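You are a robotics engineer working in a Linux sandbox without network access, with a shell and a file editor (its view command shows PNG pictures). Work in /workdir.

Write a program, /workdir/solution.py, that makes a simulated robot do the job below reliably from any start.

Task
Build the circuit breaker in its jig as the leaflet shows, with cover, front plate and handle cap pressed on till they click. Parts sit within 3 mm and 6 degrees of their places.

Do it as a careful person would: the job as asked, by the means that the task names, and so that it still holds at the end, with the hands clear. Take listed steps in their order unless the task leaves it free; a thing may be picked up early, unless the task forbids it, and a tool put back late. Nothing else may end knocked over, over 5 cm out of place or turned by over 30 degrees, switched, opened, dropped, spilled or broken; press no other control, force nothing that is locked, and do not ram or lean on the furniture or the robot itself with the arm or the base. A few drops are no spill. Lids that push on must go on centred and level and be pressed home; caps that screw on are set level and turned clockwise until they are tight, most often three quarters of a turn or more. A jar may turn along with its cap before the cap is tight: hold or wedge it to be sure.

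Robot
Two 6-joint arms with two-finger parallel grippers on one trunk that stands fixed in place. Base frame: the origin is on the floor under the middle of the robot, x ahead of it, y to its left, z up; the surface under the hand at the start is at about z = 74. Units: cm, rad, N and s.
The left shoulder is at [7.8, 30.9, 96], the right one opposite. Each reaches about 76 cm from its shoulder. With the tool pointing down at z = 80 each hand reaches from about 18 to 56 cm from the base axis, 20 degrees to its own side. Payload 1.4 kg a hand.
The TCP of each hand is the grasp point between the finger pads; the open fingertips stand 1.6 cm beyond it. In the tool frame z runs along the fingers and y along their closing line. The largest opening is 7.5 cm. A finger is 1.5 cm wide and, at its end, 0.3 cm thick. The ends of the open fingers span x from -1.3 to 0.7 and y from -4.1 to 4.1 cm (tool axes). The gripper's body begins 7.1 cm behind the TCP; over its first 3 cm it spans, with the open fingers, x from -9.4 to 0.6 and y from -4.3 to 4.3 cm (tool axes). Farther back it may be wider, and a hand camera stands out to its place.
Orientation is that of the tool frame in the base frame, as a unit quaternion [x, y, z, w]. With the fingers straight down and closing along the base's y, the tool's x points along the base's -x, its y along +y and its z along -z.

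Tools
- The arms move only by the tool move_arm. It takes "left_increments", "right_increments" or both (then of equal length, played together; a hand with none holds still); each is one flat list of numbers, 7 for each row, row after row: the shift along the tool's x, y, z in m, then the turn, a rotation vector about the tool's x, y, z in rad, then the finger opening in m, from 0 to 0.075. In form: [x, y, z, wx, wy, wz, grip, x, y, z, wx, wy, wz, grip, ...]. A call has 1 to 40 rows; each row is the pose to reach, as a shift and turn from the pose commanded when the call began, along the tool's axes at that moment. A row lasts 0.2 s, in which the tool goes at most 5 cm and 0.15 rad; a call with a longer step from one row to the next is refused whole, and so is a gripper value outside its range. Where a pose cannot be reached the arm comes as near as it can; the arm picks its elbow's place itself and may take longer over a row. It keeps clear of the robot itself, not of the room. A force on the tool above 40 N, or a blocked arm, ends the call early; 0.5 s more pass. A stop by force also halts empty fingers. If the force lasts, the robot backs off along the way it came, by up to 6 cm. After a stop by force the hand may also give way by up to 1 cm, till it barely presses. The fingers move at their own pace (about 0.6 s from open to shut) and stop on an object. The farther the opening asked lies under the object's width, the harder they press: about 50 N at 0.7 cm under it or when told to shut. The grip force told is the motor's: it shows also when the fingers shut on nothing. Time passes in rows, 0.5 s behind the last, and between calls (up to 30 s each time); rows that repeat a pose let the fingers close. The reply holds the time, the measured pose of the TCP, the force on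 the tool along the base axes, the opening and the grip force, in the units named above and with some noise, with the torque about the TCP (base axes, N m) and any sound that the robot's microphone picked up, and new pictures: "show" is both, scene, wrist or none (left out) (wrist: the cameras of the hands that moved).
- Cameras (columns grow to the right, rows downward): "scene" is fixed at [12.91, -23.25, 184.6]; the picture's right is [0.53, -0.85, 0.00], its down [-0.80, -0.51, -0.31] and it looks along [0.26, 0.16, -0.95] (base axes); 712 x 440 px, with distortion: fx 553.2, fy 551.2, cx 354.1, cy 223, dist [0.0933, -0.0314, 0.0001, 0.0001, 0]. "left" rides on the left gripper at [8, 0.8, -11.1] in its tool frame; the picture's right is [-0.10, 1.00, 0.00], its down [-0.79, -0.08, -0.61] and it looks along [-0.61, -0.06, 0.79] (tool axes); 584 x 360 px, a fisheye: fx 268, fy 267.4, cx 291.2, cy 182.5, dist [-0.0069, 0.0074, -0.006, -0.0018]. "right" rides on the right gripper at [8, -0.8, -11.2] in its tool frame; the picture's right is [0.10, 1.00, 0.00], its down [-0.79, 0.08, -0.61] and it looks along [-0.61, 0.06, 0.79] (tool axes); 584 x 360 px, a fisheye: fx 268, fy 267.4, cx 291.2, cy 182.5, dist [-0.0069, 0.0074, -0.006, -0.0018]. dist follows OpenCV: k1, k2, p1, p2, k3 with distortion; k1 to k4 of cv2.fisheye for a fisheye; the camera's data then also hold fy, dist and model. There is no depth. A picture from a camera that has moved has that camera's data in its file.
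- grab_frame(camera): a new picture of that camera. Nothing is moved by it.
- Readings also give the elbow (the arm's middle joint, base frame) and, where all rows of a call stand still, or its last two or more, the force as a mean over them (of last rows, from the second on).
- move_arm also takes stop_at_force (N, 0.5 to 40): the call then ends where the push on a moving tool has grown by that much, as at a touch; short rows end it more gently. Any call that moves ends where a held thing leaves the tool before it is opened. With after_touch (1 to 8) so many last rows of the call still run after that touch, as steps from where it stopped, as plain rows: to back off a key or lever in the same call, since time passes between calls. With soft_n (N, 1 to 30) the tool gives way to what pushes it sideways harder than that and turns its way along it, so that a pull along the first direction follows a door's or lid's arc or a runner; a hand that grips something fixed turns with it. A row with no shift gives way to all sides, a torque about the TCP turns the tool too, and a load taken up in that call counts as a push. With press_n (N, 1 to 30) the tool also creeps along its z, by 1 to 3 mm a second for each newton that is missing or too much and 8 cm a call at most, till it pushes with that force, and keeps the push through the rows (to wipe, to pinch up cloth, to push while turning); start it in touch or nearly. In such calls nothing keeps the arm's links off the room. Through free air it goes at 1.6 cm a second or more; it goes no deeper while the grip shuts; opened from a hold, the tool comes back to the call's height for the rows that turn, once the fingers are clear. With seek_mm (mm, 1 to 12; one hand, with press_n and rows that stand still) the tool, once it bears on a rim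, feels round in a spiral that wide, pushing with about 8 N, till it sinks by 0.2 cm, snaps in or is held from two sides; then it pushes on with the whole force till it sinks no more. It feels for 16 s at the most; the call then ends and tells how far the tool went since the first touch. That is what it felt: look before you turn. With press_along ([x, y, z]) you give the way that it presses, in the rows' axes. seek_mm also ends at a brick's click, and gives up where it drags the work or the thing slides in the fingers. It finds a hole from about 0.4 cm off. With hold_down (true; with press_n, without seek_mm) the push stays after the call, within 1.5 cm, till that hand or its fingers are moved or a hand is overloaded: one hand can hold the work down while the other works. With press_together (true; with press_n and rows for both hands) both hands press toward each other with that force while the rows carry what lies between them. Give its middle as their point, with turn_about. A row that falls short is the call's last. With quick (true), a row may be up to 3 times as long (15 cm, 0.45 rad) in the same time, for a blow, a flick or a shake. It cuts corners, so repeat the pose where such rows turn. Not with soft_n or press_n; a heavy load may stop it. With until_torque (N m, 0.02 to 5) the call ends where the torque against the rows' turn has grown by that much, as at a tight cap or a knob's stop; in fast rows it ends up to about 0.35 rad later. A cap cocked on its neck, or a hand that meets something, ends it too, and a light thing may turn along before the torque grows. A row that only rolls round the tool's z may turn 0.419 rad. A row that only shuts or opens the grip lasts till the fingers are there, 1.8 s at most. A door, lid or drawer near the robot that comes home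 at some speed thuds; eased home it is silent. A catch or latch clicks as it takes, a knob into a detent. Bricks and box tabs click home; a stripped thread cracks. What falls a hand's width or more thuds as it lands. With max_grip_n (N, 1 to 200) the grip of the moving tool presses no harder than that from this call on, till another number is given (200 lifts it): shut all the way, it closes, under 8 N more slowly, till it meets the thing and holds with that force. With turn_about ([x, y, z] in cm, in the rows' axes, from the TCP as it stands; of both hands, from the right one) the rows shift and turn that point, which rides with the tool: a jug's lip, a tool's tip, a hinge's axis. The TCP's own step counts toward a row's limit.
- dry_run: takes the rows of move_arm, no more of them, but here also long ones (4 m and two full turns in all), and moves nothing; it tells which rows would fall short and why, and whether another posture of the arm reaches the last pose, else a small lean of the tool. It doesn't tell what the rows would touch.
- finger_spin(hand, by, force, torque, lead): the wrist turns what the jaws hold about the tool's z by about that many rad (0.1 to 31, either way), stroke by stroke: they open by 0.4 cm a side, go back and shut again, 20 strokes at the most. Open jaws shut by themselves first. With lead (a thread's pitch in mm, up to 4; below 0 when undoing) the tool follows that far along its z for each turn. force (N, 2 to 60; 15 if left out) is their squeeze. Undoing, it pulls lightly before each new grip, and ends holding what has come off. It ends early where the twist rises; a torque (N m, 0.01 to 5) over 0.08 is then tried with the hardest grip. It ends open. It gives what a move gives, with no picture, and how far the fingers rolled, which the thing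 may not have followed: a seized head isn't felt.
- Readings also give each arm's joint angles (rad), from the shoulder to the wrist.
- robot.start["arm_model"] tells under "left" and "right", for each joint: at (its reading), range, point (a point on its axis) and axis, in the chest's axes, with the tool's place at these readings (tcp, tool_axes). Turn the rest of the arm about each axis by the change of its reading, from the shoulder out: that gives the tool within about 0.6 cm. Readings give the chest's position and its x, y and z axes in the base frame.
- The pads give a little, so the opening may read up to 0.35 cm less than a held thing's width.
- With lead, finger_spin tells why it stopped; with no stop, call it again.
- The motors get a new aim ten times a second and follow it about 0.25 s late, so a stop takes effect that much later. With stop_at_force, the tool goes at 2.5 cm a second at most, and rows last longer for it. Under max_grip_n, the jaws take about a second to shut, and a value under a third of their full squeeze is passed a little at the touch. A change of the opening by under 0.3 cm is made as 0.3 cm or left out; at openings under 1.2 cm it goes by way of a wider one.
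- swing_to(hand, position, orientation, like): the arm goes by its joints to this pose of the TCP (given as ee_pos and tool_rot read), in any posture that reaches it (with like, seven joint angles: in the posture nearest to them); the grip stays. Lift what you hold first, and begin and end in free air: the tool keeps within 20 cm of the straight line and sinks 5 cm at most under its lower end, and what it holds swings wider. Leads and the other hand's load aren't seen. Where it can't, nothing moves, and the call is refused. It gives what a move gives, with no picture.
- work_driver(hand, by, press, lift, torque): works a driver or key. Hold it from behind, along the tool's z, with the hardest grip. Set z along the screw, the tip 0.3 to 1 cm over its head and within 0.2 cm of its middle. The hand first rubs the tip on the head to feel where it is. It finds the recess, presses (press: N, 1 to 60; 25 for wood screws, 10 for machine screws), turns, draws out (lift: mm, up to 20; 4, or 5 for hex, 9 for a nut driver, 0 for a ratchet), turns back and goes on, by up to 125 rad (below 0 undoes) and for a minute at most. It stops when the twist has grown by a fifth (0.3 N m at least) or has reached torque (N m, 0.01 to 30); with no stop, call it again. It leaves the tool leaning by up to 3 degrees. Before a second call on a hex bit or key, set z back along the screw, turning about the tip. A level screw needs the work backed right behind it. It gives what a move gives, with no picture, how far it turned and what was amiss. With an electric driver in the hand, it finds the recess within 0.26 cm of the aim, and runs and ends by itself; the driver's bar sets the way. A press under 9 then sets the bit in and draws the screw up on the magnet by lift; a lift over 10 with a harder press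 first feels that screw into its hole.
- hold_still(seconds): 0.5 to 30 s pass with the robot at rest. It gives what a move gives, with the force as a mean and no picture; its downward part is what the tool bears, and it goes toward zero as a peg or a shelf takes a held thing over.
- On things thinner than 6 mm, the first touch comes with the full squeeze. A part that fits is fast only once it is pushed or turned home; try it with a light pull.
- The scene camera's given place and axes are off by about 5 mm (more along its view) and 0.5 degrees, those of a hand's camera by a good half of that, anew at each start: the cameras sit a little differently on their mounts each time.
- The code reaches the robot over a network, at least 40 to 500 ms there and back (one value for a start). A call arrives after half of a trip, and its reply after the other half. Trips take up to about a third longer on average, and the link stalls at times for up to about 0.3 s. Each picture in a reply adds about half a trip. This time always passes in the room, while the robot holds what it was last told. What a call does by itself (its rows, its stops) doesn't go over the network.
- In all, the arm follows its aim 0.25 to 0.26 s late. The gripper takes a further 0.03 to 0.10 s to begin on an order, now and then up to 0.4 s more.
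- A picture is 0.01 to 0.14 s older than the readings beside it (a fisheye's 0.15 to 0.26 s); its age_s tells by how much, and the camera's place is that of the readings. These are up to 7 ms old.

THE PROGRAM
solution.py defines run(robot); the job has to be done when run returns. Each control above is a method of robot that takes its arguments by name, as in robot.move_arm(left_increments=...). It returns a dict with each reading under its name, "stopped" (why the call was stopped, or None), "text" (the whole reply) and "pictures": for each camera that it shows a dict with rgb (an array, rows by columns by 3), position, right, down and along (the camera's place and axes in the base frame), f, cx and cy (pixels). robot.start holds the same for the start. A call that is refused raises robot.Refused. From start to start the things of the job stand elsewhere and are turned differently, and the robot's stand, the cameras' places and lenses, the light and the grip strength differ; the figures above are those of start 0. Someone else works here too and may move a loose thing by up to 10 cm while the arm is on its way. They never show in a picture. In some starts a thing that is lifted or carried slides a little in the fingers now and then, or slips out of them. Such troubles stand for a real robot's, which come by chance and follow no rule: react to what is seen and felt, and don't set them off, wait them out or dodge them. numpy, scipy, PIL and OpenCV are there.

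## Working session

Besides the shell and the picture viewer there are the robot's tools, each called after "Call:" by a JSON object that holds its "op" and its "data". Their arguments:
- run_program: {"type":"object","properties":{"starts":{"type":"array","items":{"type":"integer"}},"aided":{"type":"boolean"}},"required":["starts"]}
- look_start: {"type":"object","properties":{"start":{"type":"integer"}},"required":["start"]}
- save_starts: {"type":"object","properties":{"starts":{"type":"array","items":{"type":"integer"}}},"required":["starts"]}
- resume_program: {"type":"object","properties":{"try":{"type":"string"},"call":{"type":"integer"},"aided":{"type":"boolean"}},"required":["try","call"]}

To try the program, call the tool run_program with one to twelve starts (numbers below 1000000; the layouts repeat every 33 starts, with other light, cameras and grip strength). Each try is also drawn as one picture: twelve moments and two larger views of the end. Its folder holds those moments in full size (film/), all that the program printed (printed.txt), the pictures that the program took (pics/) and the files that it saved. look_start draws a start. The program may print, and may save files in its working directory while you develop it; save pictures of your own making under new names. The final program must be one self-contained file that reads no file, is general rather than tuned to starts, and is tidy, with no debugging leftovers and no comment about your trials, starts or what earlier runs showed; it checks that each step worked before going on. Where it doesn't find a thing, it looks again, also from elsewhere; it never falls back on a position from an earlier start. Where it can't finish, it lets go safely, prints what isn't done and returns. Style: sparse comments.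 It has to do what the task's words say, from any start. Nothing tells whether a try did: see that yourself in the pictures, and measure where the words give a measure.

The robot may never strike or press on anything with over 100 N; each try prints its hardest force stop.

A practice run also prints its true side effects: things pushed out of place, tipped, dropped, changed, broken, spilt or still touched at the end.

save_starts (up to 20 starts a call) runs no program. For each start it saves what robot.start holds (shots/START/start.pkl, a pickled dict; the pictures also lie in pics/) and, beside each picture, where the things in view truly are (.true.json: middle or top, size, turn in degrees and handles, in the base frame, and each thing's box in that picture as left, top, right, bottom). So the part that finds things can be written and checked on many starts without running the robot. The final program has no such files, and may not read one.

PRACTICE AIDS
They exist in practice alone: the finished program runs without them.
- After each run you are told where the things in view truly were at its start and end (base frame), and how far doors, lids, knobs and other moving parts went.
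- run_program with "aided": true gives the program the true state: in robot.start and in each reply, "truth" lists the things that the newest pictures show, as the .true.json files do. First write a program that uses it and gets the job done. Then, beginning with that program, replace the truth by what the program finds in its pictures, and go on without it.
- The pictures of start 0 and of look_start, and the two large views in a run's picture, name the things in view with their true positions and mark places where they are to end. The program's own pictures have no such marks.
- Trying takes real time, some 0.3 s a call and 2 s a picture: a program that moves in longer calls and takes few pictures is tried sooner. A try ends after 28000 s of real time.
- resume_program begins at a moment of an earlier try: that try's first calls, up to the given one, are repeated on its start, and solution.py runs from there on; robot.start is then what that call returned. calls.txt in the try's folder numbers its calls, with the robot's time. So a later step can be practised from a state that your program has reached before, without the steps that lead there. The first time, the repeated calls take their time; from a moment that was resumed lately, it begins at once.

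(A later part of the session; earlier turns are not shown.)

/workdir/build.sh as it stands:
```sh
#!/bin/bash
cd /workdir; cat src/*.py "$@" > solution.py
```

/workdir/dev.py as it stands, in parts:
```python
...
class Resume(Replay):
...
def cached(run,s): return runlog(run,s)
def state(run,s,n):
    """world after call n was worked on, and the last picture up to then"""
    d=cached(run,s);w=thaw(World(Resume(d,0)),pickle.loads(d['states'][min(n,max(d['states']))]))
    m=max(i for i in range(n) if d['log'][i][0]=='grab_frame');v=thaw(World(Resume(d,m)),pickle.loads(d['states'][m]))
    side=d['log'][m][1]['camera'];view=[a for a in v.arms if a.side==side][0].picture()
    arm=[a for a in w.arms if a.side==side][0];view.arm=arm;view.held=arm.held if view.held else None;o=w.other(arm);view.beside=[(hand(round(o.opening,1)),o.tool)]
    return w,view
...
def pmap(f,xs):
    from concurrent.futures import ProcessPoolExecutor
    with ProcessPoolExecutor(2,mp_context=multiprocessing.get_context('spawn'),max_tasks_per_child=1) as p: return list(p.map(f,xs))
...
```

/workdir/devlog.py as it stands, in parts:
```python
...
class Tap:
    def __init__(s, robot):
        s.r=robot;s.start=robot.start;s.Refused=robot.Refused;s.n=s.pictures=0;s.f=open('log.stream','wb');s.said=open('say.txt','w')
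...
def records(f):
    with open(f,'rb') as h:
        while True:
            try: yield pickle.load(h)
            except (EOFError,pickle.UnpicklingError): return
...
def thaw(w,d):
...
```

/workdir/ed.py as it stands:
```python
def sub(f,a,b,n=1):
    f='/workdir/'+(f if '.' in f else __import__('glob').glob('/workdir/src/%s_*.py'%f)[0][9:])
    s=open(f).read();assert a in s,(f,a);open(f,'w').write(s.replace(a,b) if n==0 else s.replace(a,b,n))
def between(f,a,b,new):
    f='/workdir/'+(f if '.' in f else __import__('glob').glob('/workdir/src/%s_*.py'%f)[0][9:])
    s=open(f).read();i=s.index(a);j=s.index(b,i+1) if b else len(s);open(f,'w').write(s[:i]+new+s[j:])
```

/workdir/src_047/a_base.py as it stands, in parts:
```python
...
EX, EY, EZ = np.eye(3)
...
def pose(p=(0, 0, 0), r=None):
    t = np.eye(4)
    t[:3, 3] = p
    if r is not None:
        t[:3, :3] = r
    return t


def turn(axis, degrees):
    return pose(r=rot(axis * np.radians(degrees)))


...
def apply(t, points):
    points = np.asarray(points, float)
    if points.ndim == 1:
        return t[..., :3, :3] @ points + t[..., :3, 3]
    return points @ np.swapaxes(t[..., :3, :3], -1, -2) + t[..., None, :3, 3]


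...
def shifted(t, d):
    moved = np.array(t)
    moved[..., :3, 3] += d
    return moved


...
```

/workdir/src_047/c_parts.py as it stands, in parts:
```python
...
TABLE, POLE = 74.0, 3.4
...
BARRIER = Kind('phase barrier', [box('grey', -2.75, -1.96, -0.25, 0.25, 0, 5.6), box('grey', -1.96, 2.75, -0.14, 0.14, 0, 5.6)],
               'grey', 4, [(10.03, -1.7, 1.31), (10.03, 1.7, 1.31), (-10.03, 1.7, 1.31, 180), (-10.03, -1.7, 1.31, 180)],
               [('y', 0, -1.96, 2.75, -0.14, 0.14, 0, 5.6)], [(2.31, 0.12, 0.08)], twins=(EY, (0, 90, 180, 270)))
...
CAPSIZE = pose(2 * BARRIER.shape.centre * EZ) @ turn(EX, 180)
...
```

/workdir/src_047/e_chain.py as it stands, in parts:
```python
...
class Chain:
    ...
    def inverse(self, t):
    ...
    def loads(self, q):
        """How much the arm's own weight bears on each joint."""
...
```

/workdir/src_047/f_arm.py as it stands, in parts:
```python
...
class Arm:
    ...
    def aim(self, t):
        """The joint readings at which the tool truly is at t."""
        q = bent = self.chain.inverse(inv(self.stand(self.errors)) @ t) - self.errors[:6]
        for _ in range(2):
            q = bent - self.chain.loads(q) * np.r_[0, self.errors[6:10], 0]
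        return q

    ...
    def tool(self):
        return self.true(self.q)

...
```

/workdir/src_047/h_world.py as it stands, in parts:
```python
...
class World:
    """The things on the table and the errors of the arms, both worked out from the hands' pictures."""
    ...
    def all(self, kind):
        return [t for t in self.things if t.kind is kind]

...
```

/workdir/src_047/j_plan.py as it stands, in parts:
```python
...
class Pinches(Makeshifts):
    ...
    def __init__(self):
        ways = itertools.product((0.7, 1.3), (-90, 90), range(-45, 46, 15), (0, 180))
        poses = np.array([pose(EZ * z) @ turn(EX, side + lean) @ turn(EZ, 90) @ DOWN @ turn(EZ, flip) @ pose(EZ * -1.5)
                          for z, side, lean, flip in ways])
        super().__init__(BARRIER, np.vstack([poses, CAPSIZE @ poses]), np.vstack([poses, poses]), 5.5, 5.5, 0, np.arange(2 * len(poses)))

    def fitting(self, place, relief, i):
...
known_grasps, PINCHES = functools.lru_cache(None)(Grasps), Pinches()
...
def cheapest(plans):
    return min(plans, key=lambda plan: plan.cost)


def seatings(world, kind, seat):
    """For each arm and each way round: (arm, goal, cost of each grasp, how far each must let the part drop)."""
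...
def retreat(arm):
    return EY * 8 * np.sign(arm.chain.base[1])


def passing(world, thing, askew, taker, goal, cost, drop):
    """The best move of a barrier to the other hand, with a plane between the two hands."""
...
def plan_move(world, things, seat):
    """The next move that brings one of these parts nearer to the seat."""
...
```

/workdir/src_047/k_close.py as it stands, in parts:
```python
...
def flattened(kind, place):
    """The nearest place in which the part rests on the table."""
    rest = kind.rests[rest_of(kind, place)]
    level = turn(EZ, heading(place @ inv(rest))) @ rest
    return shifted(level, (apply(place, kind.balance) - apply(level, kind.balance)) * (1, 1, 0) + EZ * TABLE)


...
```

```bash
cd /workdir && awk '$1>=592' runs/047_start218/say.txt | grep -v 'rehearsed\|solved\|   jig\|still \|host' | cut -c1-130 | head -100; ls runs/047_start218/pics | awk -F_ '$1>=556' | grep png | tr '\n' ' '
```

```text
592    peck [-0.06 -0.02  2.55] [ 0.04  0.26 -0.  ] 2.56 [0.1 0.7 1.4] False
593    peck [-0.05 -0.02  1.89] [ 0.04  0.25 -0.  ] 1.41 [1.  0.9 4. ] False
594    peck [-0.05 -0.06  1.84] [ 0.04  0.25 -0.  ] 0.26 [1.  1.2 9.6] False
594    aim [0.04 0.05] through 0.00 drop 0.00
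596    side 0.68 [0.05 0.   0.  ] [ 0.  -0.5  0. ]
597    peck [-0.02  0.09  2.55] [0.03 0.14 0.11] 2.56 [-0.7 -0.4  0.8] False
598    peck [-0.08 -0.01  1.88] [0.03 0.14 0.22] 1.41 [-0.2  0.9  5.6] False
599    peck [ 0.02 -0.07  1.81] [-0.2  -0.09  0.09] 0.26 [1.5 2.  9.6] False
599    aim [0.08 0.04] through 0.00 drop 0.00
602    side 0.66 [-0.    0.   -0.05] [0.  2.5 0. ]
603    peck [-0.08 -0.09  2.56] [0.01 0.25 0.22] 2.56 [ 0.8 -0.5  1.2] False
604    peck [-0.    0.01  1.86] [0.02 0.13 0.11] 1.41 [0.1 0.3 4.7] False
605    peck [-0.01 -0.06  1.76] [-0.1   0.13  0.1 ] 0.26 [-1.  -0.9  9.3] False
605    aim [0.08 0.01] through 0.00 drop 0.00
607    side 0.68 [-0.    0.   -0.05] [0. 2. 0.]
608    peck [0.02 0.03 2.64] [-0.11  0.02  0.1 ] 2.56 [ 0.6 -0.4  0.3] False
609    peck [0.05 0.04 2.03] [-0.1   0.02  0.1 ] 1.41 [-0.1  0.8  5.4] False
609    aim [0.09 0.03] through 0.00 drop 0.00
611    side 0.65 [-0.    0.   -0.05] [0.  2.5 0. ]
612    peck [-0.06 -0.03  2.68] [0.01 0.13 0.11] 2.56 [-0.6  0.6  0.9] False
613    peck [-0.05 -0.04  2.04] [-0.1   0.13  0.1 ] 1.41 [1.  0.8 4.5] False
613    aim [0.03 0.01] through 0.00 drop 0.00
616    side 0.64 [-0.   0.  -0.1] [0.  2.5 0. ]
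617    peck [-0.05 -0.05  2.55] [0.01 0.13 0.01] 2.56 [0.3 0.1 1.1] False
618    peck [-0.07 -0.09  2.01] [-0.1   0.12 -0.  ] 1.41 [2.1 1.7 5.2] False
618    aim [-0.04  0.1 ] through 0.00 drop 0.00
620    side 0.64 [-0.01  0.   -0.1 ] [0. 3. 0.]
621    peck [ 0.06 -0.07  2.56] [0.02 0.14 0.12] 2.56 [-0.4  0.   1.7] False
622    peck [ 0.06 -0.03  2.02] [0.03 0.14 0.01] 1.41 [1.8 0.4 5.7] False
622    aim [ 0.16 -0.02] through 0.00 drop 0.00
624    side 0.64 [0. 0. 0.] [0. 1. 0.]
625    peck [0.04 0.05 2.59] [ 0.02  0.14 -0.11] 2.56 [0.7 0.9 1.5] False
626    peck [ 0.02 -0.02  1.82] [0.02 0.13 0.01] 1.41 [0.1 0.1 2.8] False
627    peck [-0.02 -0.04  1.76] [-0.2   0.25 -0.12] 0.26 [1.7 0.7 9.7] False
627    aim [0.14 0.04] through 0.00 drop 0.00
630    side 0.64 [-0.05  0.    0.  ] [0.  3.5 0. ]
631    peck [0.05 0.03 2.64] [-0.02  0.01 -0.12] 2.56 [ 1.5 -0.2  1.5] False
632    peck [-0.05 -0.08  2.03] [-0.13  0.   -0.13] 1.41 [2.1 1.2 6.5] False
632    aim [-0.04  0.21] through 0.00 drop 0.00
634    side 0.64 [-0.05  0.    0.  ] [0.  2.5 0. ]
635    peck [-0.05 -0.06  2.62] [-0.   -0.21  0.11] 2.56 [0.  0.1 2. ] False
636    peck [-0.   -0.05  2.03] [-0.12 -0.1   0.1 ] 1.41 [2.1 0.9 5.9] False
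636    aim [-0.01 -0.24] through 0.00 drop 0.00
638    side 0.64 [-0.05  0.   -0.05] [0. 2. 0.]
639    peck [-0.02  0.02  2.57] [ 0.23  0.25 -0.1 ] 2.56 [-0.7  0.3  0.1] False
640    peck [ 0.04 -0.01  1.82] [ 0.12  0.13 -0.11] 1.41 [2.  0.9 4.5] False
641    peck [ 0.03 -0.03  1.73] [ 0.01  0.13 -0.23] 0.26 [ 2.2  1.8 10.1] False
641    aim [ 0.09 -0.02] through 0.00 drop 0.00
644    side 0.63 [-0.05  0.    0.  ] [0. 2. 0.]
645    peck [-0.06  0.    2.6 ] [-0.01  0.23 -0.23] 2.56 [-0.5  0.2  0.5] False
646    peck [0.06 0.01 2.  ] [-0.13  0.11 -0.13] 1.41 [1.3 1.3 4.7] False
646    aim [-0.07  0.13] through 0.00 drop 0.00
648    side 0.63 [-0.06  0.   -0.1 ] [0.  3.5 0. ]
649    peck [0.1  0.03 2.65] [ 0.01  0.02 -0.23] 2.56 [-0.1  0.1  0.8] False
650    peck [-0.01 -0.04  2.01] [ 0.01  0.13 -0.23] 1.41 [1.5 0.3 6. ] False
650    aim [ 0.02 -0.15] through 0.00 drop 0.00
652    side 0.66 [-0.05  0.   -0.05] [0. 2. 0.]
653    peck [-0.01  0.01  2.5 ] [0.09 0.   0.23] 2.56 [0.6 0.2 0.9] False
654    peck [-0.12 -0.08  2.01] [-0.02  0.12  0.22] 1.41 [3.  1.6 6.1] False
654    aim [-0.05 -0.16] through 0.00 drop 0.00
657    side 0.64 [-0.05  0.   -0.05] [0. 2. 0.]
658    peck [0.17 0.11 2.53] [ 0.2  -0.24  0.03] 2.56 [-2.1 -1.2 -0.2] False
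659    peck [ 0.02 -0.01  1.99] [ 0.08 -0.02  0.14] 1.41 [0.8 0.1 5. ] False
659    aim [-0.24 -0.01] through 0.00 drop 0.00
661    side 0.64 [-0.05  0.   -0.1 ] [0. 2. 0.]
662    peck [-0.01 -0.01  2.55] [ 0.2  -0.02  0.14] 2.56 [2.8 1.6 1. ] False
663    peck [-0.03 -0.02  1.97] [0.08 0.09 0.14] 1.41 [0.9 0.2 4.7] False
663    aim [-0.28 -0.03] through 0.00 drop 0.00
665    side 0.67 [-0.1   0.    0.01] [0. 4. 0.]
666    peck [ 0.04 -0.01  2.64] [ 0.19 -0.03 -0.14] 2.56 [-0.3  0.   0.4] False
667    peck [-0.13 -0.02  2.1 ] [ 0.19 -0.03 -0.14] 1.41 [1.7 1.4 6.3] False
667    aim [-0.03 -0.02] through 0.00 drop 0.00
670    side 0.63 [ 0.    0.   -0.05] [ 0. -1.  0.]
671    peck [-0.03 -0.03  2.59] [-0.04  0.21 -0.15] 2.56 [0.6 0.6 1. ] False
672    peck [-0.03  0.02  1.91] [-0.04  0.32 -0.14] 1.41 [1.5 0.8 5.2] False
673    peck [-0.06 -0.15  1.82] [-0.5   0.19 -0.19] 0.26 [ 3.   0.9 10. ] False
673    aim [-0.03  0.03] through 0.00 drop 0.00
675    side 0.65 [-0.05  0.   -0.  ] [ 0. -1.  0.]
676    peck [-0.09  0.01  2.59] [ 0.17  0.08 -0.01] 2.56 [-0.3 -0.3  1.9] False
677    peck [0.   0.   1.48] [0.17 0.08 0.1 ] 1.41 [ 0.5 -0.3  1.6] False
678    peck [-0.01  0.03  0.25] [ 0.07  0.2  -0.02] 0.26 [0.7 0.1 1.5] False
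679    peck [-0.12 -0.03 -0.22] [ 0.07  0.2  -0.02] -0.90 [1.4 0.6 6.6] False
679    aim [-0.01  0.08] through 0.99 drop 0.00
679    end [-0.04  0.1  -0.18]
683    side sits 0.69 [ 0.1  0.  -0.2] [0. 1. 0.]
683 MARK 0
558_right.png 562_left.png 563_right.png 568_right.png 578_right.png 582_left.png 588_left.png 590_right.png 595_left.png 596_right.png 605_right.png 609_left.png 634_right.png 636_left.png 640_right.png 641_left.png 645_left.png 650_left.png 655_right.png 656_left.png 661_left.png 665_left.png 670_right.png 671_left.png 675_left.png 679_left.png 684_right.png 685_left.png 689_left.png 693_left.png 698_right.png 699_left.png 703_left.png 707_left.png 711_right.png 712_left.png 717_left.png 721_left.png 725_right.png 726_left.png 731_left.png 739_left.png 
```

```bash
cd /workdir && grep -n "^def " dev.py | cut -c1-170; sed -n '/^def state/,/^def world_at/p' dev.py | cut -c1-250
```

```text
5:def load(run): return pickle.load(open(glob.glob(f'/workdir/runs/{run:03d}_*/log.pkl')[0],'rb'))
6:def pic(l): return list(l['pictures'].values())[0]
7:def start(i): return pickle.load(open(f'/workdir/shots/{i}/start.pkl','rb'))
8:def save(name,im): cv2.imwrite(f'/workdir/v/{name}.png',np.clip(im,0,255).astype(np.uint8)[...,::-1])
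9:def grid(ims,n):
13:def overlay(view,things,ks=None,c=None,w=160,size=460,gamma=.75,text='',reach=2):
28:def plot(series,w=320,h=240,title='',line=True):
41:def runlog(run,s=None):
60:def truth(s):
66:def surveyed(f,fn=None):
75:def at(run,s,n):
80:def cached(run,s): return runlog(run,s)
81:def state(run,s,n):
88:def drawn(w,view,things,c=None,width=200,size=460,text=''):
91:def commands(run,s):
104:def pecks(run,s):
114:def world_at(run,s,n):
118:def sidepic(run,s,n,width=150,size=460):
123:def raw(run,s,a,b):
129:def pmap(f,xs):
133:def crop(v,p,half=75,size=300,text=''):
def state(run,s,n):
    """world after call n was worked on, and the last picture up to then"""
    d=cached(run,s);w=thaw(World(Resume(d,0)),pickle.loads(d['states'][min(n,max(d['states']))]))
    m=max(i for i in range(n) if d['log'][i][0]=='grab_frame');v=thaw(World(Resume(d,m)),pickle.loads(d['states'][m]))
    side=d['log'][m][1]['camera'];view=[a for a in v.arms if a.side==side][0].picture()
    arm=[a for a in w.arms if a.side==side][0];view.arm=arm;view.held=arm.held if view.held else None;o=w.other(arm);view.beside=[(hand(round(o.opening,1)),o.tool)]
    return w,view
def drawn(w,view,things,c=None,width=200,size=460,text=''):
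    sh=w.scene(view,things);mine=[(t.kind.shape,view.tool@shifted(t.local,-t.bias) if isinstance(t,Held) else t.place) for t in things]
    return overlay(view,mine+sh,range(len(things)),c,width,size,text=text)
def commands(run,s):
    """per move: (n, side, joint commands of the rows, q before, q after, force)"""
    d=cached(run,s);st=d['start'];out=[];C={h:Chain(st,h) for h in('left','right')}
    rd=lambda r,h:pose(r[h+'_ee_pos'],Rotation.from_quat(r[h+'_tool_rot']).as_matrix())
    T={h:rd(st,h) for h in C};Q={h:C[h].inverse(T[h]) for h in C}
    for n,(name,kw,r) in enumerate(d['log']):
        if name!='move_arm': continue
        h='left' if 'left_increments' in kw else 'right';R=np.reshape(kw[h+'_increments'],(-1,7))
        P=np.array([T[h]]+[T[h]@pose(x[:3]*100,rot(x[3:6])) for x in R]);q=C[h].inverse(rd(r,h))
        out.append((n+1,h,C[h].inverse(P),Q[h],q,np.array(r[h+'_wrist_force'])));Q[h]=q
        T[h]=rd(r,h) if r['stopped'] or 'out of reach' in r['text'] else P[-1]
    return out
import re
def pecks(run,s):
    """(n, kind, seat, off(6), z commanded, force, last of its round)"""
    out=[];L=open('/workdir/runs/%03d_start%d/say.txt'%(run,s)).read().split('\n');K={k.name:k for k in ORDER}
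    for i,l in enumerate(L):
        m=re.match(r'\d+ ([a-z ]+) \[([^\]]*)\] \w+ \[',l)
        if m and m[1] in K: kind=K[m[1]];p=np.array(m[2].split(),float);seat=min(kind.seats,key=lambda t:norm(t[:3,3]-p))
        if ' peck ' in l:
            v=[np.array(x.split(),float) for x in re.findall(r'\[([^\]]*)\]',l)]
            out.append((int(l.split()[0]),kind,seat,np.r_[v[0],np.radians(v[1])],float(re.search(r'\] (-?[\d.]+) \[',l)[1]),v[2],' peck ' not in L[i+1]))
    return out
def world_at(run,s,n):
```

```bash
cd /workdir && timeout 280 ./py <<'E'
import dev;from dev import *;dev.LOUD=False
import time
w,v=state(47,218,556)
b=[t for t in w.all(BARRIER) if not t.host][0]
print(b.place,len(BARRIER.rests),[r[2,:3] for r in BARRIER.rests])
n=len(PINCHES.cost)//2
seat=BARRIER.seats[3];seated=seatings(w,BARRIER,seat)
p=cheapest([passing(w,b,0,*s) for s in seated]);print(p.cost,p.family,n)
PINCHES.cost[n:]+=100
flat=pose(r=flattened(BARRIER,b.place)[:3,:3])
def job(a):
    k,xy=a;seated=seatings(w,BARRIER,BARRIER.seats[k]);out=[];t0=time.time()
    for yaw in range(0,360,30):
        t=turn(EZ,yaw)@flat;b.local=shifted(t,np.r_[xy,TABLE+0.2]-apply(t,BARRIER.shape.centre))
        out.append(cheapest([passing(w,b,0,*s) for s in seated]).cost)
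    return k,xy,np.array(out).round(0),'%.1f'%((time.time()-t0)/12)
for r in pmap(job,[(k,xy) for k in (0,3) for xy in ((48,6.5),(36,0),(34,10))]): print(*r)
E
```

```text
[[ 1.    0.06  0.02 48.19]
 [ 0.02 -0.02 -1.    9.32]
 [-0.06  1.   -0.02 74.29]
 [ 0.    0.    0.    1.  ]] 6 [array([0., 0., 1.]), array([1., 0., 0.]), array([-0.,  0., -1.]), array([-0.02,  1.  ,  0.  ]), array([-0.02, -1.  ,  0.  ]), array([-1.,  0.,  0.])]
6.485938146392091 75 56
[[ 1.    0.06  0.02 48.19]
 [ 0.02 -0.02 -1.    9.32]
 [-0.06  1.   -0.02 74.29]
 [ 0.    0.    0.    1.  ]] 6 [array([0., 0., 1.]), array([1., 0., 0.]), array([-0.,  0., -1.]), array([-0.02,  1.  ,  0.  ]), array([-0.02, -1.  ,  0.  ]), array([-1.,  0.,  0.])]
6.485938146392091 75 56Traceback (most recent call last):
  File "<string>", line 1, in <module>
    from multiprocessing.spawn import spawn_main; spawn_main(tracker_fd=8, pipe_handle=15)
                                                  ~~~~~~~~~~^^^^^^^^^^^^^^^^^^^^^^^^^^^^^^
    exitcode = _main(fd, parent_sentinel)
    prepare(preparation_data)
    ~~~~~~~^^^^^^^^^^^^^^^^^^
    _fixup_main_from_path(data['init_main_from_path'])
    ~~~~~~~~~~~~~~~~~~~~~^^^^^^^^^^^^^^^^^^^^^^^^^^^^^
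    main_content = runpy.run_path(main_path,
                                  run_name="__mp_main__")
  File "<frozen runpy>", line 294, in run_path
  File "<frozen runpy>", line 98, in _run_module_code
  File "<frozen runpy>", line 88, in _run_code
  File "/workdir/q_7520.py", line 18, in <module>
    for r in pmap(job,[(k,xy) for k in (0,3) for xy in ((48,6.5),(36,0),(34,10))]): print(*r)
             ~~~~^^^^^^^^^^^^^^^^^^^^^^^^^^^^^^^^^^^^^^^^^^^^^^^^^^^^^^^^^^^^^^^^^
  File "/workdir/dev.py", line 132, in pmap
    with ProcessPoolExecutor(2,mp_context=multiprocessing.get_context('spawn'),max_tasks_per_child=1) as p: return list(p.map(f,xs))
                                                                                                                        ~~~~~^^^^^^
    results = super().map(partial(_process_chunk, fn),
                          itertools.batched(zip(*iterables), chunksize),
                          timeout=timeout)
    fs = [self.submit(fn, *args) for args in zip(*iterables)]
          ~~~~~~~~~~~^^^^^^^^^^^
    self._adjust_process_count()
    ~~~~~~~~~~~~~~~~~~~~~~~~~~^^
    self._spawn_process()
    ~~~~~~~~~~~~~~~~~~~^^
    p.start()
    ~~~~~~~^^
    self._popen = self._Popen(self)
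                  ~~~~~~~~~~~^^^^^^
    return Popen(process_obj)
    super().__init__(process_obj)
    ~~~~~~~~~~~~~~~~^^^^^^^^^^^^^
    self._launch(process_obj)
    ~~~~~~~~~~~~^^^^^^^^^^^^^
    prep_data = spawn.get_preparation_data(process_obj._name)
    _check_not_importing_main()
    ~~~~~~~~~~~~~~~~~~~~~~~~~^^
    raise RuntimeError('''
    ...<16 lines>...
    ''')
RuntimeError: 
        An attempt has been made to start a new process before the
        current process has finished its bootstrapping phase.

        This probably means that you are not using fork to start your
        child processes and you have forgotten to use the proper idiom
        in the main module:

            if __name__ == '__main__':
                freeze_support()
                ...

        The "freeze_support()" line can be omitted if the program
        is not going to be frozen to produce an executable.

        To fix this issue, refer to the "Safe importing of main module"
        section in https://docs.python.org/3/library/multiprocessing.html
        
Traceback (most recent call last):
  File "/workdir/q_7520.py", line 18, in <module>
    for r in pmap(job,[(k,xy) for k in (0,3) for xy in ((48,6.5),(36,0),(34,10))]): print(*r)
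             ~~~~^^^^^^^^^^^^^^^^^^^^^^^^^^^^^^^^^^^^^^^^^^^^^^^^^^^^^^^^^^^^^^^^^
  File "/workdir/dev.py", line 132, in pmap
    with ProcessPoolExecutor(2,mp_context=multiprocessing.get_context('spawn'),max_tasks_per_child=1) as p: return list(p.map(f,xs))
                                                                                                                   ~~~~^^^^^^^^^^^^^
concurrent.futures.process.BrokenProcessPool: A process in the process pool was terminated abruptly while the future was running or pending.
```

```bash
cd /workdir && timeout 200 ./py <<'E' 2>&1 | tail -12
import dev;from dev import *;dev.LOUD=False
import time
w,v=state(47,218,556)
b=[t for t in w.all(BARRIER) if not t.host][0]
n=len(PINCHES.cost)//2
PINCHES.cost[n:]+=100
flat=pose(r=flattened(BARRIER,b.place)[:3,:3])
w.things=[t for t in w.things if not(t.kind is BARRIER and t.host)]
def job(k,xy):
    seated=seatings(w,BARRIER,BARRIER.seats[k]);out=[];t0=time.time()
    for yaw in range(0,360,30):
        t=turn(EZ,yaw)@flat;b.local=shifted(t,np.r_[xy,TABLE+0.2]-apply(t,BARRIER.shape.centre))
        out.append(cheapest([passing(w,b,0,*s) for s in seated]).cost)
    print(k,xy,np.array(out).round(0),'%.1f'%((time.time()-t0)/12),flush=True)
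for k in (0,3):
    for xy in ((48,6.5),(34,10)): job(k,xy)
E
```

```text
0 (48, 6.5) [  7.   7.   7.   7.   8.   7. 108. 109. 109. 109. 113.   7.] 0.6
0 (34, 10) [  7.   7.   7.   7.   7.   7. 108. 108. 108. 108.   7.   7.] 1.0
3 (48, 6.5) [  7.   7.   7.   7.   8.   7.   6. 106. 107.   6.   6.   7.] 0.9
3 (34, 10) [7. 7. 7. 7. 6. 6. 6. 6. 6. 6. 6. 6.] 1.7
```

```bash
cd /workdir && python3 - <<'E'
from ed import *
sub('j',"""        super().__init__(BARRIER, np.vstack([poses, CAPSIZE @ poses]), np.vstack([poses, poses]), 5.5, 5.5, 0, np.arange(2 * len(poses)))
""","""        super().__init__(BARRIER, poses, poses, 5.5, 5.5, 0, np.arange(len(poses)))
""")
E
grep -n CAPSIZE src/*.py | cut -c1-140; ./build.sh devlog.py; echo "047_start218 556" > resume.txt
```

```text
src/c_parts.py:133:CAPSIZE = pose(2 * BARRIER.shape.centre * EZ) @ turn(EX, 180)
src/k_close.py:137:    return max(place, place @ CAPSIZE, key=lambda t: t[:3, 1] @ facing + 2 * t[2, 2])
```

Call:
{"op": "resume_program", "data": {"try": "047_start218", "call": 556}}

```text
start 218: the program ran to its end; ended at 1770 s after 220 calls; force stops 0; side effects: mccb barrier2 is still touched; picture: runs/048_start218/film.png
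truly, at the start (base frame, cm): fixed contact middle [59.9, -2.8, 75.7], turned -58.0 degrees; splitter pack middle [30.2, -0.5, 76.0], turned 11.0 degrees; trip unit middle [54.9, -48.0, 76.2], turned -55.0 degrees; fixed contact middle [53.3, 13.3, 75.7], turned -102.0 degrees; splitter pack middle [31.0, 27.2, 76.0], turned -65.0 degrees; trip unit middle [58.6, -30.7, 76.2], turned -113.0 degrees; fixed contact middle [51.1, 39.5, 75.7], turned -36.0 degrees; splitter pack middle [54.8, 24.0, 76.0], turned -86.0 degrees; trip unit middle [58.8, -24.5, 76.2], turned 71.0 degrees; contact crossbar middle [31.3, 39.5, 75.3], turned 117.0 degrees; toggle mechanism middle [36.2, 13.2, 77.8], turned -44.0 degrees; alarm switch middle [47.4, -37.6, 75.1], turned -82.0 degrees; shunt release middle [57.9, -10.8, 75.1], turned -91.0 degrees; phase barrier middle [41.1, 29.0, 77.3], turned 0.0 degrees; phase barrier middle [43.7, 29.0, 77.3], turned 0.0 degrees; phase barrier middle [46.3, 29.0, 77.3], turned 0.0 degrees
truly, at the end (base frame, cm): fixed contact middle [50.2, -8.4, 77.0], turned -90.0 degrees; trip unit middle [39.6, -8.4, 77.5], turned -89.0 degrees; fixed contact middle [50.2, -5.0, 77.0], turned -90.0 degrees; trip unit middle [39.6, -4.9, 77.5], turned -90.0 degrees; fixed contact middle [50.2, -1.6, 77.0], turned -90.0 degrees; trip unit middle [39.6, -1.7, 77.5], turned -90.0 degrees; phase barrier middle [35.0, -3.3, 78.0], turned 90.0 degrees; phase barrier middle [55.1, -3.3, 78.0], turned -90.0 degrees; phase barrier middle [38.5, 15.3, 81.6], turned -88.0 degrees; phase barrier middle [55.1, -6.7, 78.0], turned -90.0 degrees; vented cover middle [45.0, -5.0, 79.3], turned -90.0 degrees; front plate middle [45.0, -5.0, 81.1], turned -89.0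 degrees; handle cap middle [44.9, -5.1, 83.1], turned 90.0 degrees; breaker case middle [45.0, -5.0, 76.2], turned -90.0 degrees; leaflet middle [76.7, -0.9, 87.3], turned -98.0 degrees
resumed 047_start218 556
566 TROUBLE a move was refused: row 17 steps farther than a row can; nothing moved
569 TROUBLE a move was refused: row 17 steps farther than a row can; nothing moved
624 TROUBLE a move was refused: row 18 steps farther than a row can; nothing moved
627 TROUBLE a move was refused: row 18 steps farther than a row can; nothing moved
655 TROUBLE the left hand does not get where it should
670 TROUBLE the left hand does not get where it should
685 TROUBLE the left hand does not get where it should
700 TROUBLE the left hand does not get where it should
715 TROUBLE the left hand does not get where it should
730 TROUBLE the left hand does not get where it should
745 TROUBLE the left hand does not get where it should
760 TROUBLE the left hand does not get where it should
Stopped: the left hand does not get where it should. Not fitted: phase barrier.
While clearing away: the left hand does not get where it should
While clearing away: the left hand does not get where it should
While clearing away: the left hand does not get where it should
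While clearing away: the left hand does not get where it should
calls 772 pictures 39 real 495 cpu 27 MB 164
```

```bash
cd /workdir && rm -f resume.txt; grep -v 'solved\|   jig\|still \|host' runs/048_start218/say.txt | cut -c1-200 | head -90; sed -n '/def path/,$p;/def route/,$p' src/h_world.py | head -5; grep -n "    def " src/h_world.py
```

```text
556 MARK 0
556 phase barrier [-10.03  -1.7    1.31] phas [48.  7.] Lx3/90>[30. -7.]=7.5 then phas [48.  7.] Ry91/0=0.0
558    rehearsed [-0.01  0.03  0.1 ]
559    at [-0.05  0.21 -0.96] [-0.43 -0.25 -0.14] [1.4 1.7 6. ]
560    at [ 0.14  0.07 -0.4 ] [-0.21  0.16 -0.  ] [ 5.1 -1.3  6.1]
561    at [ 0.16 -0.31 -0.39] [-0.13  0.72  0.28] [ 3.5 -1.9  6.4]
562    at [ 0.14 -0.02 -0.4 ] [-0.04  0.16 -0.09] [-3.1  3.6  4.6]
564    grip 5.48 of 5.50
566 TROUBLE a move was refused: row 17 steps farther than a row can; nothing moved
566 MARK 1
566 phase barrier [-10.03  -1.7    1.31] phas [48.  7.] Lx3/90>[30. -7.]=7.5 then phas [48.  7.] Ry91/0=0.0
569 TROUBLE a move was refused: row 17 steps farther than a row can; nothing moved
569 MARK 2
572    rehearsed [-0.15 -0.14 -0.45]
573    rehearsed [ 0.21 -0.19 -0.33]
575    down [ 0.01 -0.04 -0.12] [0.3 1.2 5.8]
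588    astray phase barrier 1.17 [48.58  9.57 73.85] [ 0.08 -1.    0.01] | 1.16 [48.58  9.57 73.85] [ 0.08  1.   -0.01] | 1.16 [48.57  9.57 73.85] [-0.08 -1.   -0.01] | 1.16 [48.57  9.57 73.85] [-0.08
588    spine [-1.   4.5 -1.   0. ]
588 phase barrier [38.66  7.05 74.33] phas [49. 10.] Lx20/16>[39.  7.]=3.0
590    rehearsed [-0.22 -0.06  0.07]
591    at [-0.18  0.   -0.41] [-0.09  0.29  0.03] [-2.1  2.4  5.1]
592    at [-0.27  0.04 -0.37] [ 0.12 -0.13 -0.1 ] [-1.7  2.4  6.8]
593    at [-0.12  0.11 -0.43] [ 0.13  0.33 -0.11] [-1.4  2.4  9.1]
595    grip 5.48 of 5.50
597    rehearsed [-0.03 -0.18 -0.45]
598    rehearsed [-0.03  0.09 -0.45]
599    rehearsed [ 0.02  0.01 -0.2 ]
601    down [-0.07 -0.09 -0.1 ] [-3.1  1.   4.4]
604 MARK 2
614    astray phase barrier 1.21 [40.04  9.61 74.12] [ 0.05 -1.   -0.04] | 1.20 [40.04  9.61 74.12] [-0.05 -1.    0.04] | 1.20 [40.04  9.61 74.12] [-0.05  1.   -0.04] | 1.20 [40.04  9.61 74.12] [0.05 
614    spine [ 3.  -1.5 -1.   0. ]
614 phase barrier [-10.03  -1.7    1.31] phas [40. 10.] Lx4/90>[30. -7.]=7.2 then phas [40. 10.] Ry87/0=0.0
616    rehearsed [ 0.12  0.07 -0.03]
617    at [-0.09  0.   -0.49] [-0.24 -0.18 -0.1 ] [0.  0.  4.3]
618    at [-0.03 -0.11 -0.5 ] [ 0.12 -0.16 -0.09] [ 1.1 -0.6  7.2]
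619    at [-0.02  0.   -0.52] [ 0.03 -0.02 -0.1 ] [-0.5  0.8  6.4]
620    at [ 0.1  -0.07 -0.51] [-0.09 -0.11 -0.21] [-0.9 -0.6  7.2]
622    grip 5.51 of 5.50
624 TROUBLE a move was refused: row 18 steps farther than a row can; nothing moved
624 MARK 3
624 phase barrier [-10.03  -1.7    1.31] phas [40. 10.] Lx4/90>[30. -7.]=7.2 then phas [40. 10.] Ry87/0=0.0
627 TROUBLE a move was refused: row 18 steps farther than a row can; nothing moved
627 MARK 4
630    rehearsed [ 0.02  0.07 -0.45]
631    rehearsed [-0.04 -0.05 -0.42]
633    down [-0.04 -0.01 -0.14] [-0.1  0.9  5.4]
646    astray phase barrier 1.10 [40.29  9.47 74.2 ] [0.   1.   0.04] | 1.10 [40.29  9.47 74.2 ] [ 0.   -1.   -0.04] | 1.09 [40.23  9.51 74.12] [ 0.02  1.   -0.02] | 1.09 [40.23  9.51 74.12] [-0.02 -1
646    spine [-0.5  4.5 -1.5 -0.5]
646 phase barrier [-10.03  -1.7    1.31] phas [40.  9.] Lx2/90>[30. -7.]=7.9 then phas [40.  9.] Ry90/0=0.0
648    rehearsed [ 0.17 -0.09  0.04]
649    at [ 0.07  0.02 -0.3 ] [-0.12 -0.11 -0.2 ] [-1.3 -0.1  4.9]
650    at [-0.06  0.05 -0.31] [-0.15 -0.01  0.03] [-0.8  1.8  5.9]
652    grip 5.45 of 5.50
653    SHORT out of reach, approached as far as the arm can: row 28 (row 28: joint 4, 6 at its end (1 is at the shoulder); short by 4.0 cm and 0.122 rad)
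655 TROUBLE the left hand does not get where it should
667    looked; missing []
667 MARK 5
667 phase barrier [-10.03  -1.7    1.31] phas [40.  9.] Lx2/90>[30. -7.]=7.9 then phas [40.  9.] Ry90/0=0.0
670 TROUBLE the left hand does not get where it should
682    looked; missing []
682 MARK 6
685 TROUBLE the left hand does not get where it should
697    looked; missing []
697 MARK 7
700 TROUBLE the left hand does not get where it should
712    looked; missing []
712 MARK 8
715 TROUBLE the left hand does not get where it should
727    looked; missing []
727 MARK 9
730 TROUBLE the left hand does not get where it should
742    looked; missing []
742 MARK 10
745 TROUBLE the left hand does not get where it should
757    looked; missing []
757 MARK 11
760 TROUBLE the left hand does not get where it should
23:    def __init__(self, kind, local, host=None, sure=False):
27:    def place(self):
31:    def middle(self):
38:    def __init__(self, view, thing, fit):
59:    def __init__(self, robot):
63:    def all(self, kind):
67:    def jig(self):
70:    def other(self, arm):
73:    def nearest_arms(self, point):
76:    def loose(self):
79:    def occupant(self, kind, seat):
83:    def scene(self, view, skip=()):
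88:    def case(self, view):
93:    def relief(self, skip=()):
97:    def fit(self, view, thing, spread=STANDING, reaches=(4, 3, 2, 2), guess=None):
101:    def move(self, thing, place):
109:    def solve(self, rounds=2):
122:                def misses(errors, at):
142:    def travel(self, arm, goal, grip=None, speed=4.0):
146:    def drive(self, arm, goal, grip=None, speed=4.0):
154:    def park(self, arm):
159:    def viewpoint(self, arm, target, far, roll=0, lean=0, bearing=0):
168:    def look(self, arm, target, far, roll=0, lean=0, bearing=0):
```

```bash
cd /workdir && sed -n '105,177p' src/h_world.py
```

```text
            if sighting.thing is thing:
                sighting.thing = old
        thing.local = inv(thing.host.place) @ place if thing.host else place

    def solve(self, rounds=2):
        things = list({id(s.thing): s.thing for s in self.sightings}.values())
        size = 44 + 3 * len(things)
        stiff = np.r_[1 / ERRORS ** 2, 1 / ERRORS ** 2, np.full(size - 44, 0.01)]
        for _ in range(rounds):
            a, b = np.diag(stiff), -stiff * np.r_[self.arms[0].errors, self.arms[1].errors, np.zeros(size - 44)]
            for first, arm in zip((0, 22), self.arms):
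                mine = [s for s in self.sightings if s.arm is arm]
                if not mine:
                    continue
                q, back, pull, white, places = map(np.array, zip(*[(s.q, s.back, s.pull, s.white, s.thing.place) for s in mine]))
                loads, columns = arm.chain.loads(q), 44 + 3 * np.array([things.index(s.thing) for s in mine])

                def misses(errors, at):
                    eyes = arm.true(q, errors, loads) @ twist(errors[16:]) @ arm.mount
                    return np.einsum('nij,nj->ni', white, untwist(back @ inv(eyes) @ at) - pull)

                miss, slope = misses(arm.errors, places), np.zeros((len(mine), 6, size))
                for i, step in enumerate(np.eye(22) * 1e-5):
                    slope[:, :, first + i] = (misses(arm.errors + step, places) - miss) * 1e5
                for i, step in enumerate(np.eye(3) * 1e-5):
                    slope[np.arange(len(mine)), :, columns + i] = (misses(arm.errors, nudged(places, step)) - miss) * 1e5
                weight = (1 + (miss ** 2).sum(1) / 12) ** -0.5
                slope, miss = (slope * weight[:, None, None]).reshape(-1, size), (miss * weight[:, None]).ravel()
                a, b = a + slope.T @ slope, b - slope.T @ miss
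            step = np.linalg.solve(a, b)
            for first, arm in zip((0, 22), self.arms):
                arm.errors = arm.errors + step[first:first + 22]
            for thing, move in zip(things, step[44:].reshape(-1, 3)):
                thing.local = nudged(thing.local, move)

    # ------------------------------------------------------------ moving about

    def travel(self, arm, goal, grip=None, speed=4.0):
        self.park(self.other(arm))
        self.drive(arm, goal, grip, speed)

    def drive(self, arm, goal, grip=None, speed=4.0):
        for _ in range(3):
            path = route(arm, goal, self.relief())
            arm.follow(path, speed, grip)
            if min(norm((arm.tool - t)[:3, 3]) for t in (goal, arm.true(path[-1]))) < 2.5:
                return
        raise OutOfReach('the %s hand does not get where it should' % arm.side, goal[:3, 3])

    def park(self, arm):
        outward = 60 * np.sign(arm.chain.base[1])
        if abs(np.degrees(arm.q[0]) - outward) > 10:
            self.drive(arm, shifted(turn(EZ, outward) @ shifted(DOWN, (30, 0, 0)), (*arm.chain.base[:2], 98)))

    def viewpoint(self, arm, target, far, roll=0, lean=0, bearing=0):
        """A pose from which the hand's camera has a clear sight of the target."""
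        relief, (x, y, _) = self.relief(), target - arm.chain.base
        for back, more in itertools.product((0, 5, 10), (0, 10, -10, 20, -20, 30, 40)):
            t = turn(EZ, np.degrees(np.arctan2(y, x)) + bearing) @ turn(EY, -lean - more) @ DOWN @ turn(EZ, roll)
            t = shifted(t, target - apply(t, arm.mount[:3, 3] + (far + back) * np.array([-0.31, 0, 0.95])))
            if arm.room(t) > 0.1 and relief.air(arm, t) > 2.5:
                return t

    def look(self, arm, target, far, roll=0, lean=0, bearing=0):
        goal = self.viewpoint(arm, np.array(target, float), far, roll, lean, bearing)
        if goal is None:
            return []
        self.park(self.other(arm))
        with contextlib.suppress(OutOfReach):
            self.drive(arm, goal)
        if not arm.held and arm.grip < 4 and self.relief().gap(arm.tool, OPEN) > 1:
            arm.set_grip(OPEN)
        return [arm.picture()]
```

```bash
cd /workdir && cat src/g_relief.py; timeout 200 ./py <<'E' 2>&1 | tail -70
import dev;from dev import *;dev.LOUD=False
import pickle
recs=list(records('runs/048_start218/log.stream'))
st={r[1]:r[2] for r in recs if r[0]=='states'}
d=cached(47,218)
def W(n): return thaw(World(Resume(d,0)),pickle.loads(st[n]))
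for n in (564,565,566,652,653,654,655,668,669):
    w=W(n);a=w.arms[0];print(n,a.side,a.q,a.chain.inverse(a.command),a.tool[:3,3])
print(a.chain.limits.T)
w=W(556);b=[t for t in w.all(BARRIER) if not t.host][0]
p=plan_move(w,[b],BARRIER.seats[3]);off=p.goal@p.shut;print(off,p.arm.aim(off),p.arm.aim(shifted(off,retreat(p.arm))))
E
```

```text
# ---------------------------------------------------------------- free room

def lattice(x0, x1, y0, y1, z0, z1, step):
    ticks = [np.linspace(a, b, int((b - a) / step + 0.9) + 1) for a, b in ((x0, x1), (y0, y1), (z0, z1))]
    points = np.array(list(itertools.product(*ticks)))
    return points[((points == (x0, y0, z0)) | (points == (x1, y1, z1))).any(1)]


FINGER_POINTS = np.array([(x, y, z) for z in np.r_[1.63:0:-0.2, -0.1:-1.5:-0.3, -2:-6.2:-0.7] for near, far, inner, outer in [finger_at(z)]
                          for x in np.linspace(far - 0.2, near, int((near - far) / 0.3) + 2) for y in (inner, outer)])
HAND_POINTS = np.vstack([lattice(-9.4, 0.8, -4.6, 4.6, -10, -7, 1.6), lattice(6.3, 9.7, -2.4, 2.4, -13.5, -10, 1.6),
                         lattice(0.8, 6.3, -1, 1, -12, -10.5, 1.6), lattice(-8.5, 0, -4.5, 4.5, -26, -12, 2.5)])
TRUNK = [v for _, v in [box('black', 0, 16.3, -43, 43, 0, 87)] + mirrored([peg('black', (6, 30, 0), 9, 101)])]


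def finger_points(opening):
    half = FINGER_POINTS + np.multiply.outer(opening, EY / 2)[..., None, :]
    return np.concatenate([half, half * (1, -1, 1)], -2)


class Relief:
    """The height of whatever stands over each spot of the table, each thing grown by its margin."""

    CELL, CORNER, SIZE = 0.1, np.array([0.0, -90.0]), (1100, 1800)

    def __init__(self, things):
        self.fine = np.full(self.SIZE, TABLE, np.float32)
        solids = [(v, 0) for v in TRUNK] + [(apply(place, v) + EZ * margin * (margin > self.CELL), margin)
                                            for shape, place, margin in things for v in shape.solids]
        for v, margin in sorted(solids, key=lambda s: s[0][:, 2].max()):
            hull = cv2.convexHull(((v[:, :2] - self.CORNER)[:, ::-1] * 16 / self.CELL).astype(np.int32))
            cv2.fillConvexPoly(self.fine, hull, float(v[:, 2].max()), shift=4)
            if margin >= self.CELL:
                cv2.polylines(self.fine, [hull], True, float(v[:, 2].max()), int(2 * margin / self.CELL), shift=4)
        self.wide = cv2.dilate(self.fine, np.ones((21, 21), np.uint8))

    def over(self, points, heights):
        cells = np.rint((points[..., :2] - self.CORNER) / self.CELL).astype(int)
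        row, column = np.clip(cells[..., 0], 0, self.SIZE[0] - 1), np.clip(cells[..., 1], 0, self.SIZE[1] - 1)
        return (points[..., 2] - heights[row, column]).min(-1)

    def gap(self, tools, opening):
        """How far the hand could sink from each of these poses."""
        if tools.ndim > 2 and len(tools) > 100:
            return np.concatenate([self.gap(tools[k:k + 100], opening[k:k + 100] if np.ndim(opening) else opening)
                                   for k in range(0, len(tools), 100)])
        return np.minimum(self.over(apply(tools, finger_points(opening)), self.fine),
                          self.over(apply(tools, HAND_POINTS), self.wide) - 0.6)

    def holding(self, tools, width):
        """The same for fingers that hold a part and have to let go of it."""
        return np.minimum(self.gap(tools, np.maximum(width - 0.2, 0)), self.gap(tools, width + 0.5))

    def air(self, arm, tools):
        """The same, with a wide berth and with what the hand holds."""
        points = [HAND_POINTS, finger_points(max(arm.opening, arm.grip))[::5]]
        if arm.held:
            points.append(apply(arm.held.place, arm.held.kind.shape.marks[::4]))
        return self.over(apply(tools, np.vstack(points)), self.wide)

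    def headroom(self, arm, tool):
        """How far over a pose a stroke has to begin."""
        return max(0.5 - self.air(arm, np.array([tool, arm.true(arm.aim(tool) - RUN_UP * (1, 0, 0, 0, 1, 1))])).min(), 1.5)


def route(arm, goal, relief):
    """A path of joint readings to a pose: up, across and down; drawn in on the way where need be."""
    start, chain = arm.tool, arm.chain
    if relief.over(apply(goal, HAND_POINTS), relief.fine) < 0:
        raise OutOfReach('no room for the %s hand' % arm.side)
    for least, drawn_in, rise in itertools.product((-0.1, -9), (False, True), (0, 1.5, 3, 5, 7, 10, 13, 17)):
        level = max(start[2, 3], goal[2, 3]) + rise
        for low in (True, False):
            tops = [shifted(t, EZ * (rise if low else level - t[2, 3])) for t in (start, goal)]
            stops = [arm.aim(t) for t in tops]
            if drawn_in:
                stops[1:1] = [chain.inverse(shifted(turn(EZ, np.degrees(q[0])) @ shifted(DOWN, (28, 0, 0)),
                                                    (*chain.base[:2], 100))) for q in stops]
            across = np.vstack([np.linspace(a, b, int(np.abs(a - b).max() * 40) + 2) for a, b in zip(stops, stops[1:])])
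            if chain.room(across).min() > least and relief.air(arm, arm.true(chain.within(across))).min() > 1.5:
                return chain.within(np.vstack([arm.line(start, tops[0]), across, arm.line(tops[1], goal)]))
    raise OutOfReach('no free way for the %s hand' % arm.side)
564 left [-0.52 -0.34  0.54  1.5  -0.04  1.01] [-0.52 -0.31  0.56  1.48 -0.02  0.99] [48.88  8.64 76.02]
565 left [-0.36 -0.47  1.23  1.74  1.38 -2.05] [-0.35 -0.48  1.23  1.77  1.39 -2.05] [36.81 -0.59 85.77]
566 left [-0.36 -0.47  1.23  1.74  1.38 -2.05] [-0.35 -0.48  1.23  1.77  1.39 -2.05] [36.81 -0.59 85.77]
652 left [-0.46 -0.75  1.37  1.04 -0.03 -0.72] [-0.47 -0.71  1.38  0.98 -0.01 -0.74] [38.04  9.75 75.88]
653 left [-0.37 -0.55  1.22 -1.2   1.14 -2.05] [-0.36 -0.51  1.23 -1.29  1.27 -2.05] [ 46.02  -4.82 101.76]
654 left [-0.37 -0.52  1.22 -1.21  1.26 -2.06] [-0.35 -0.47  1.24 -1.29  1.39 -2.04] [44.54 -4.29 99.41]
655 left [-0.37 -0.52  1.22 -1.21  1.26 -2.05] [-0.35 -0.47  1.24 -1.29  1.39 -2.04] [44.57 -4.35 99.49]
668 left [-0.37 -0.51  1.22 -1.21  1.26 -2.05] [-0.35 -0.47  1.23 -1.29  1.39 -2.05] [44.63 -4.31 99.28]
669 left [-0.37 -0.53  1.23 -1.21  1.26 -2.05] [-0.35 -0.47  1.24 -1.29  1.39 -2.04] [44.52 -4.26 99.48]
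[[-3.02 -3.11 -0.21 -1.3  -1.54 -2.06]
 [ 2.58  0.49  2.81  1.78  1.54  2.06]]
[[ 0.    0.87 -0.5  30.75]
 [ 0.   -0.5  -0.87 -5.7 ]
 [-1.   -0.   -0.   87.7 ]
 [ 0.    0.    0.    1.  ]] [-0.55 -0.71  1.83 -1.13  1.48 -0.12] [-0.36 -0.48  1.23 -3.75  1.39 -3.11]
```

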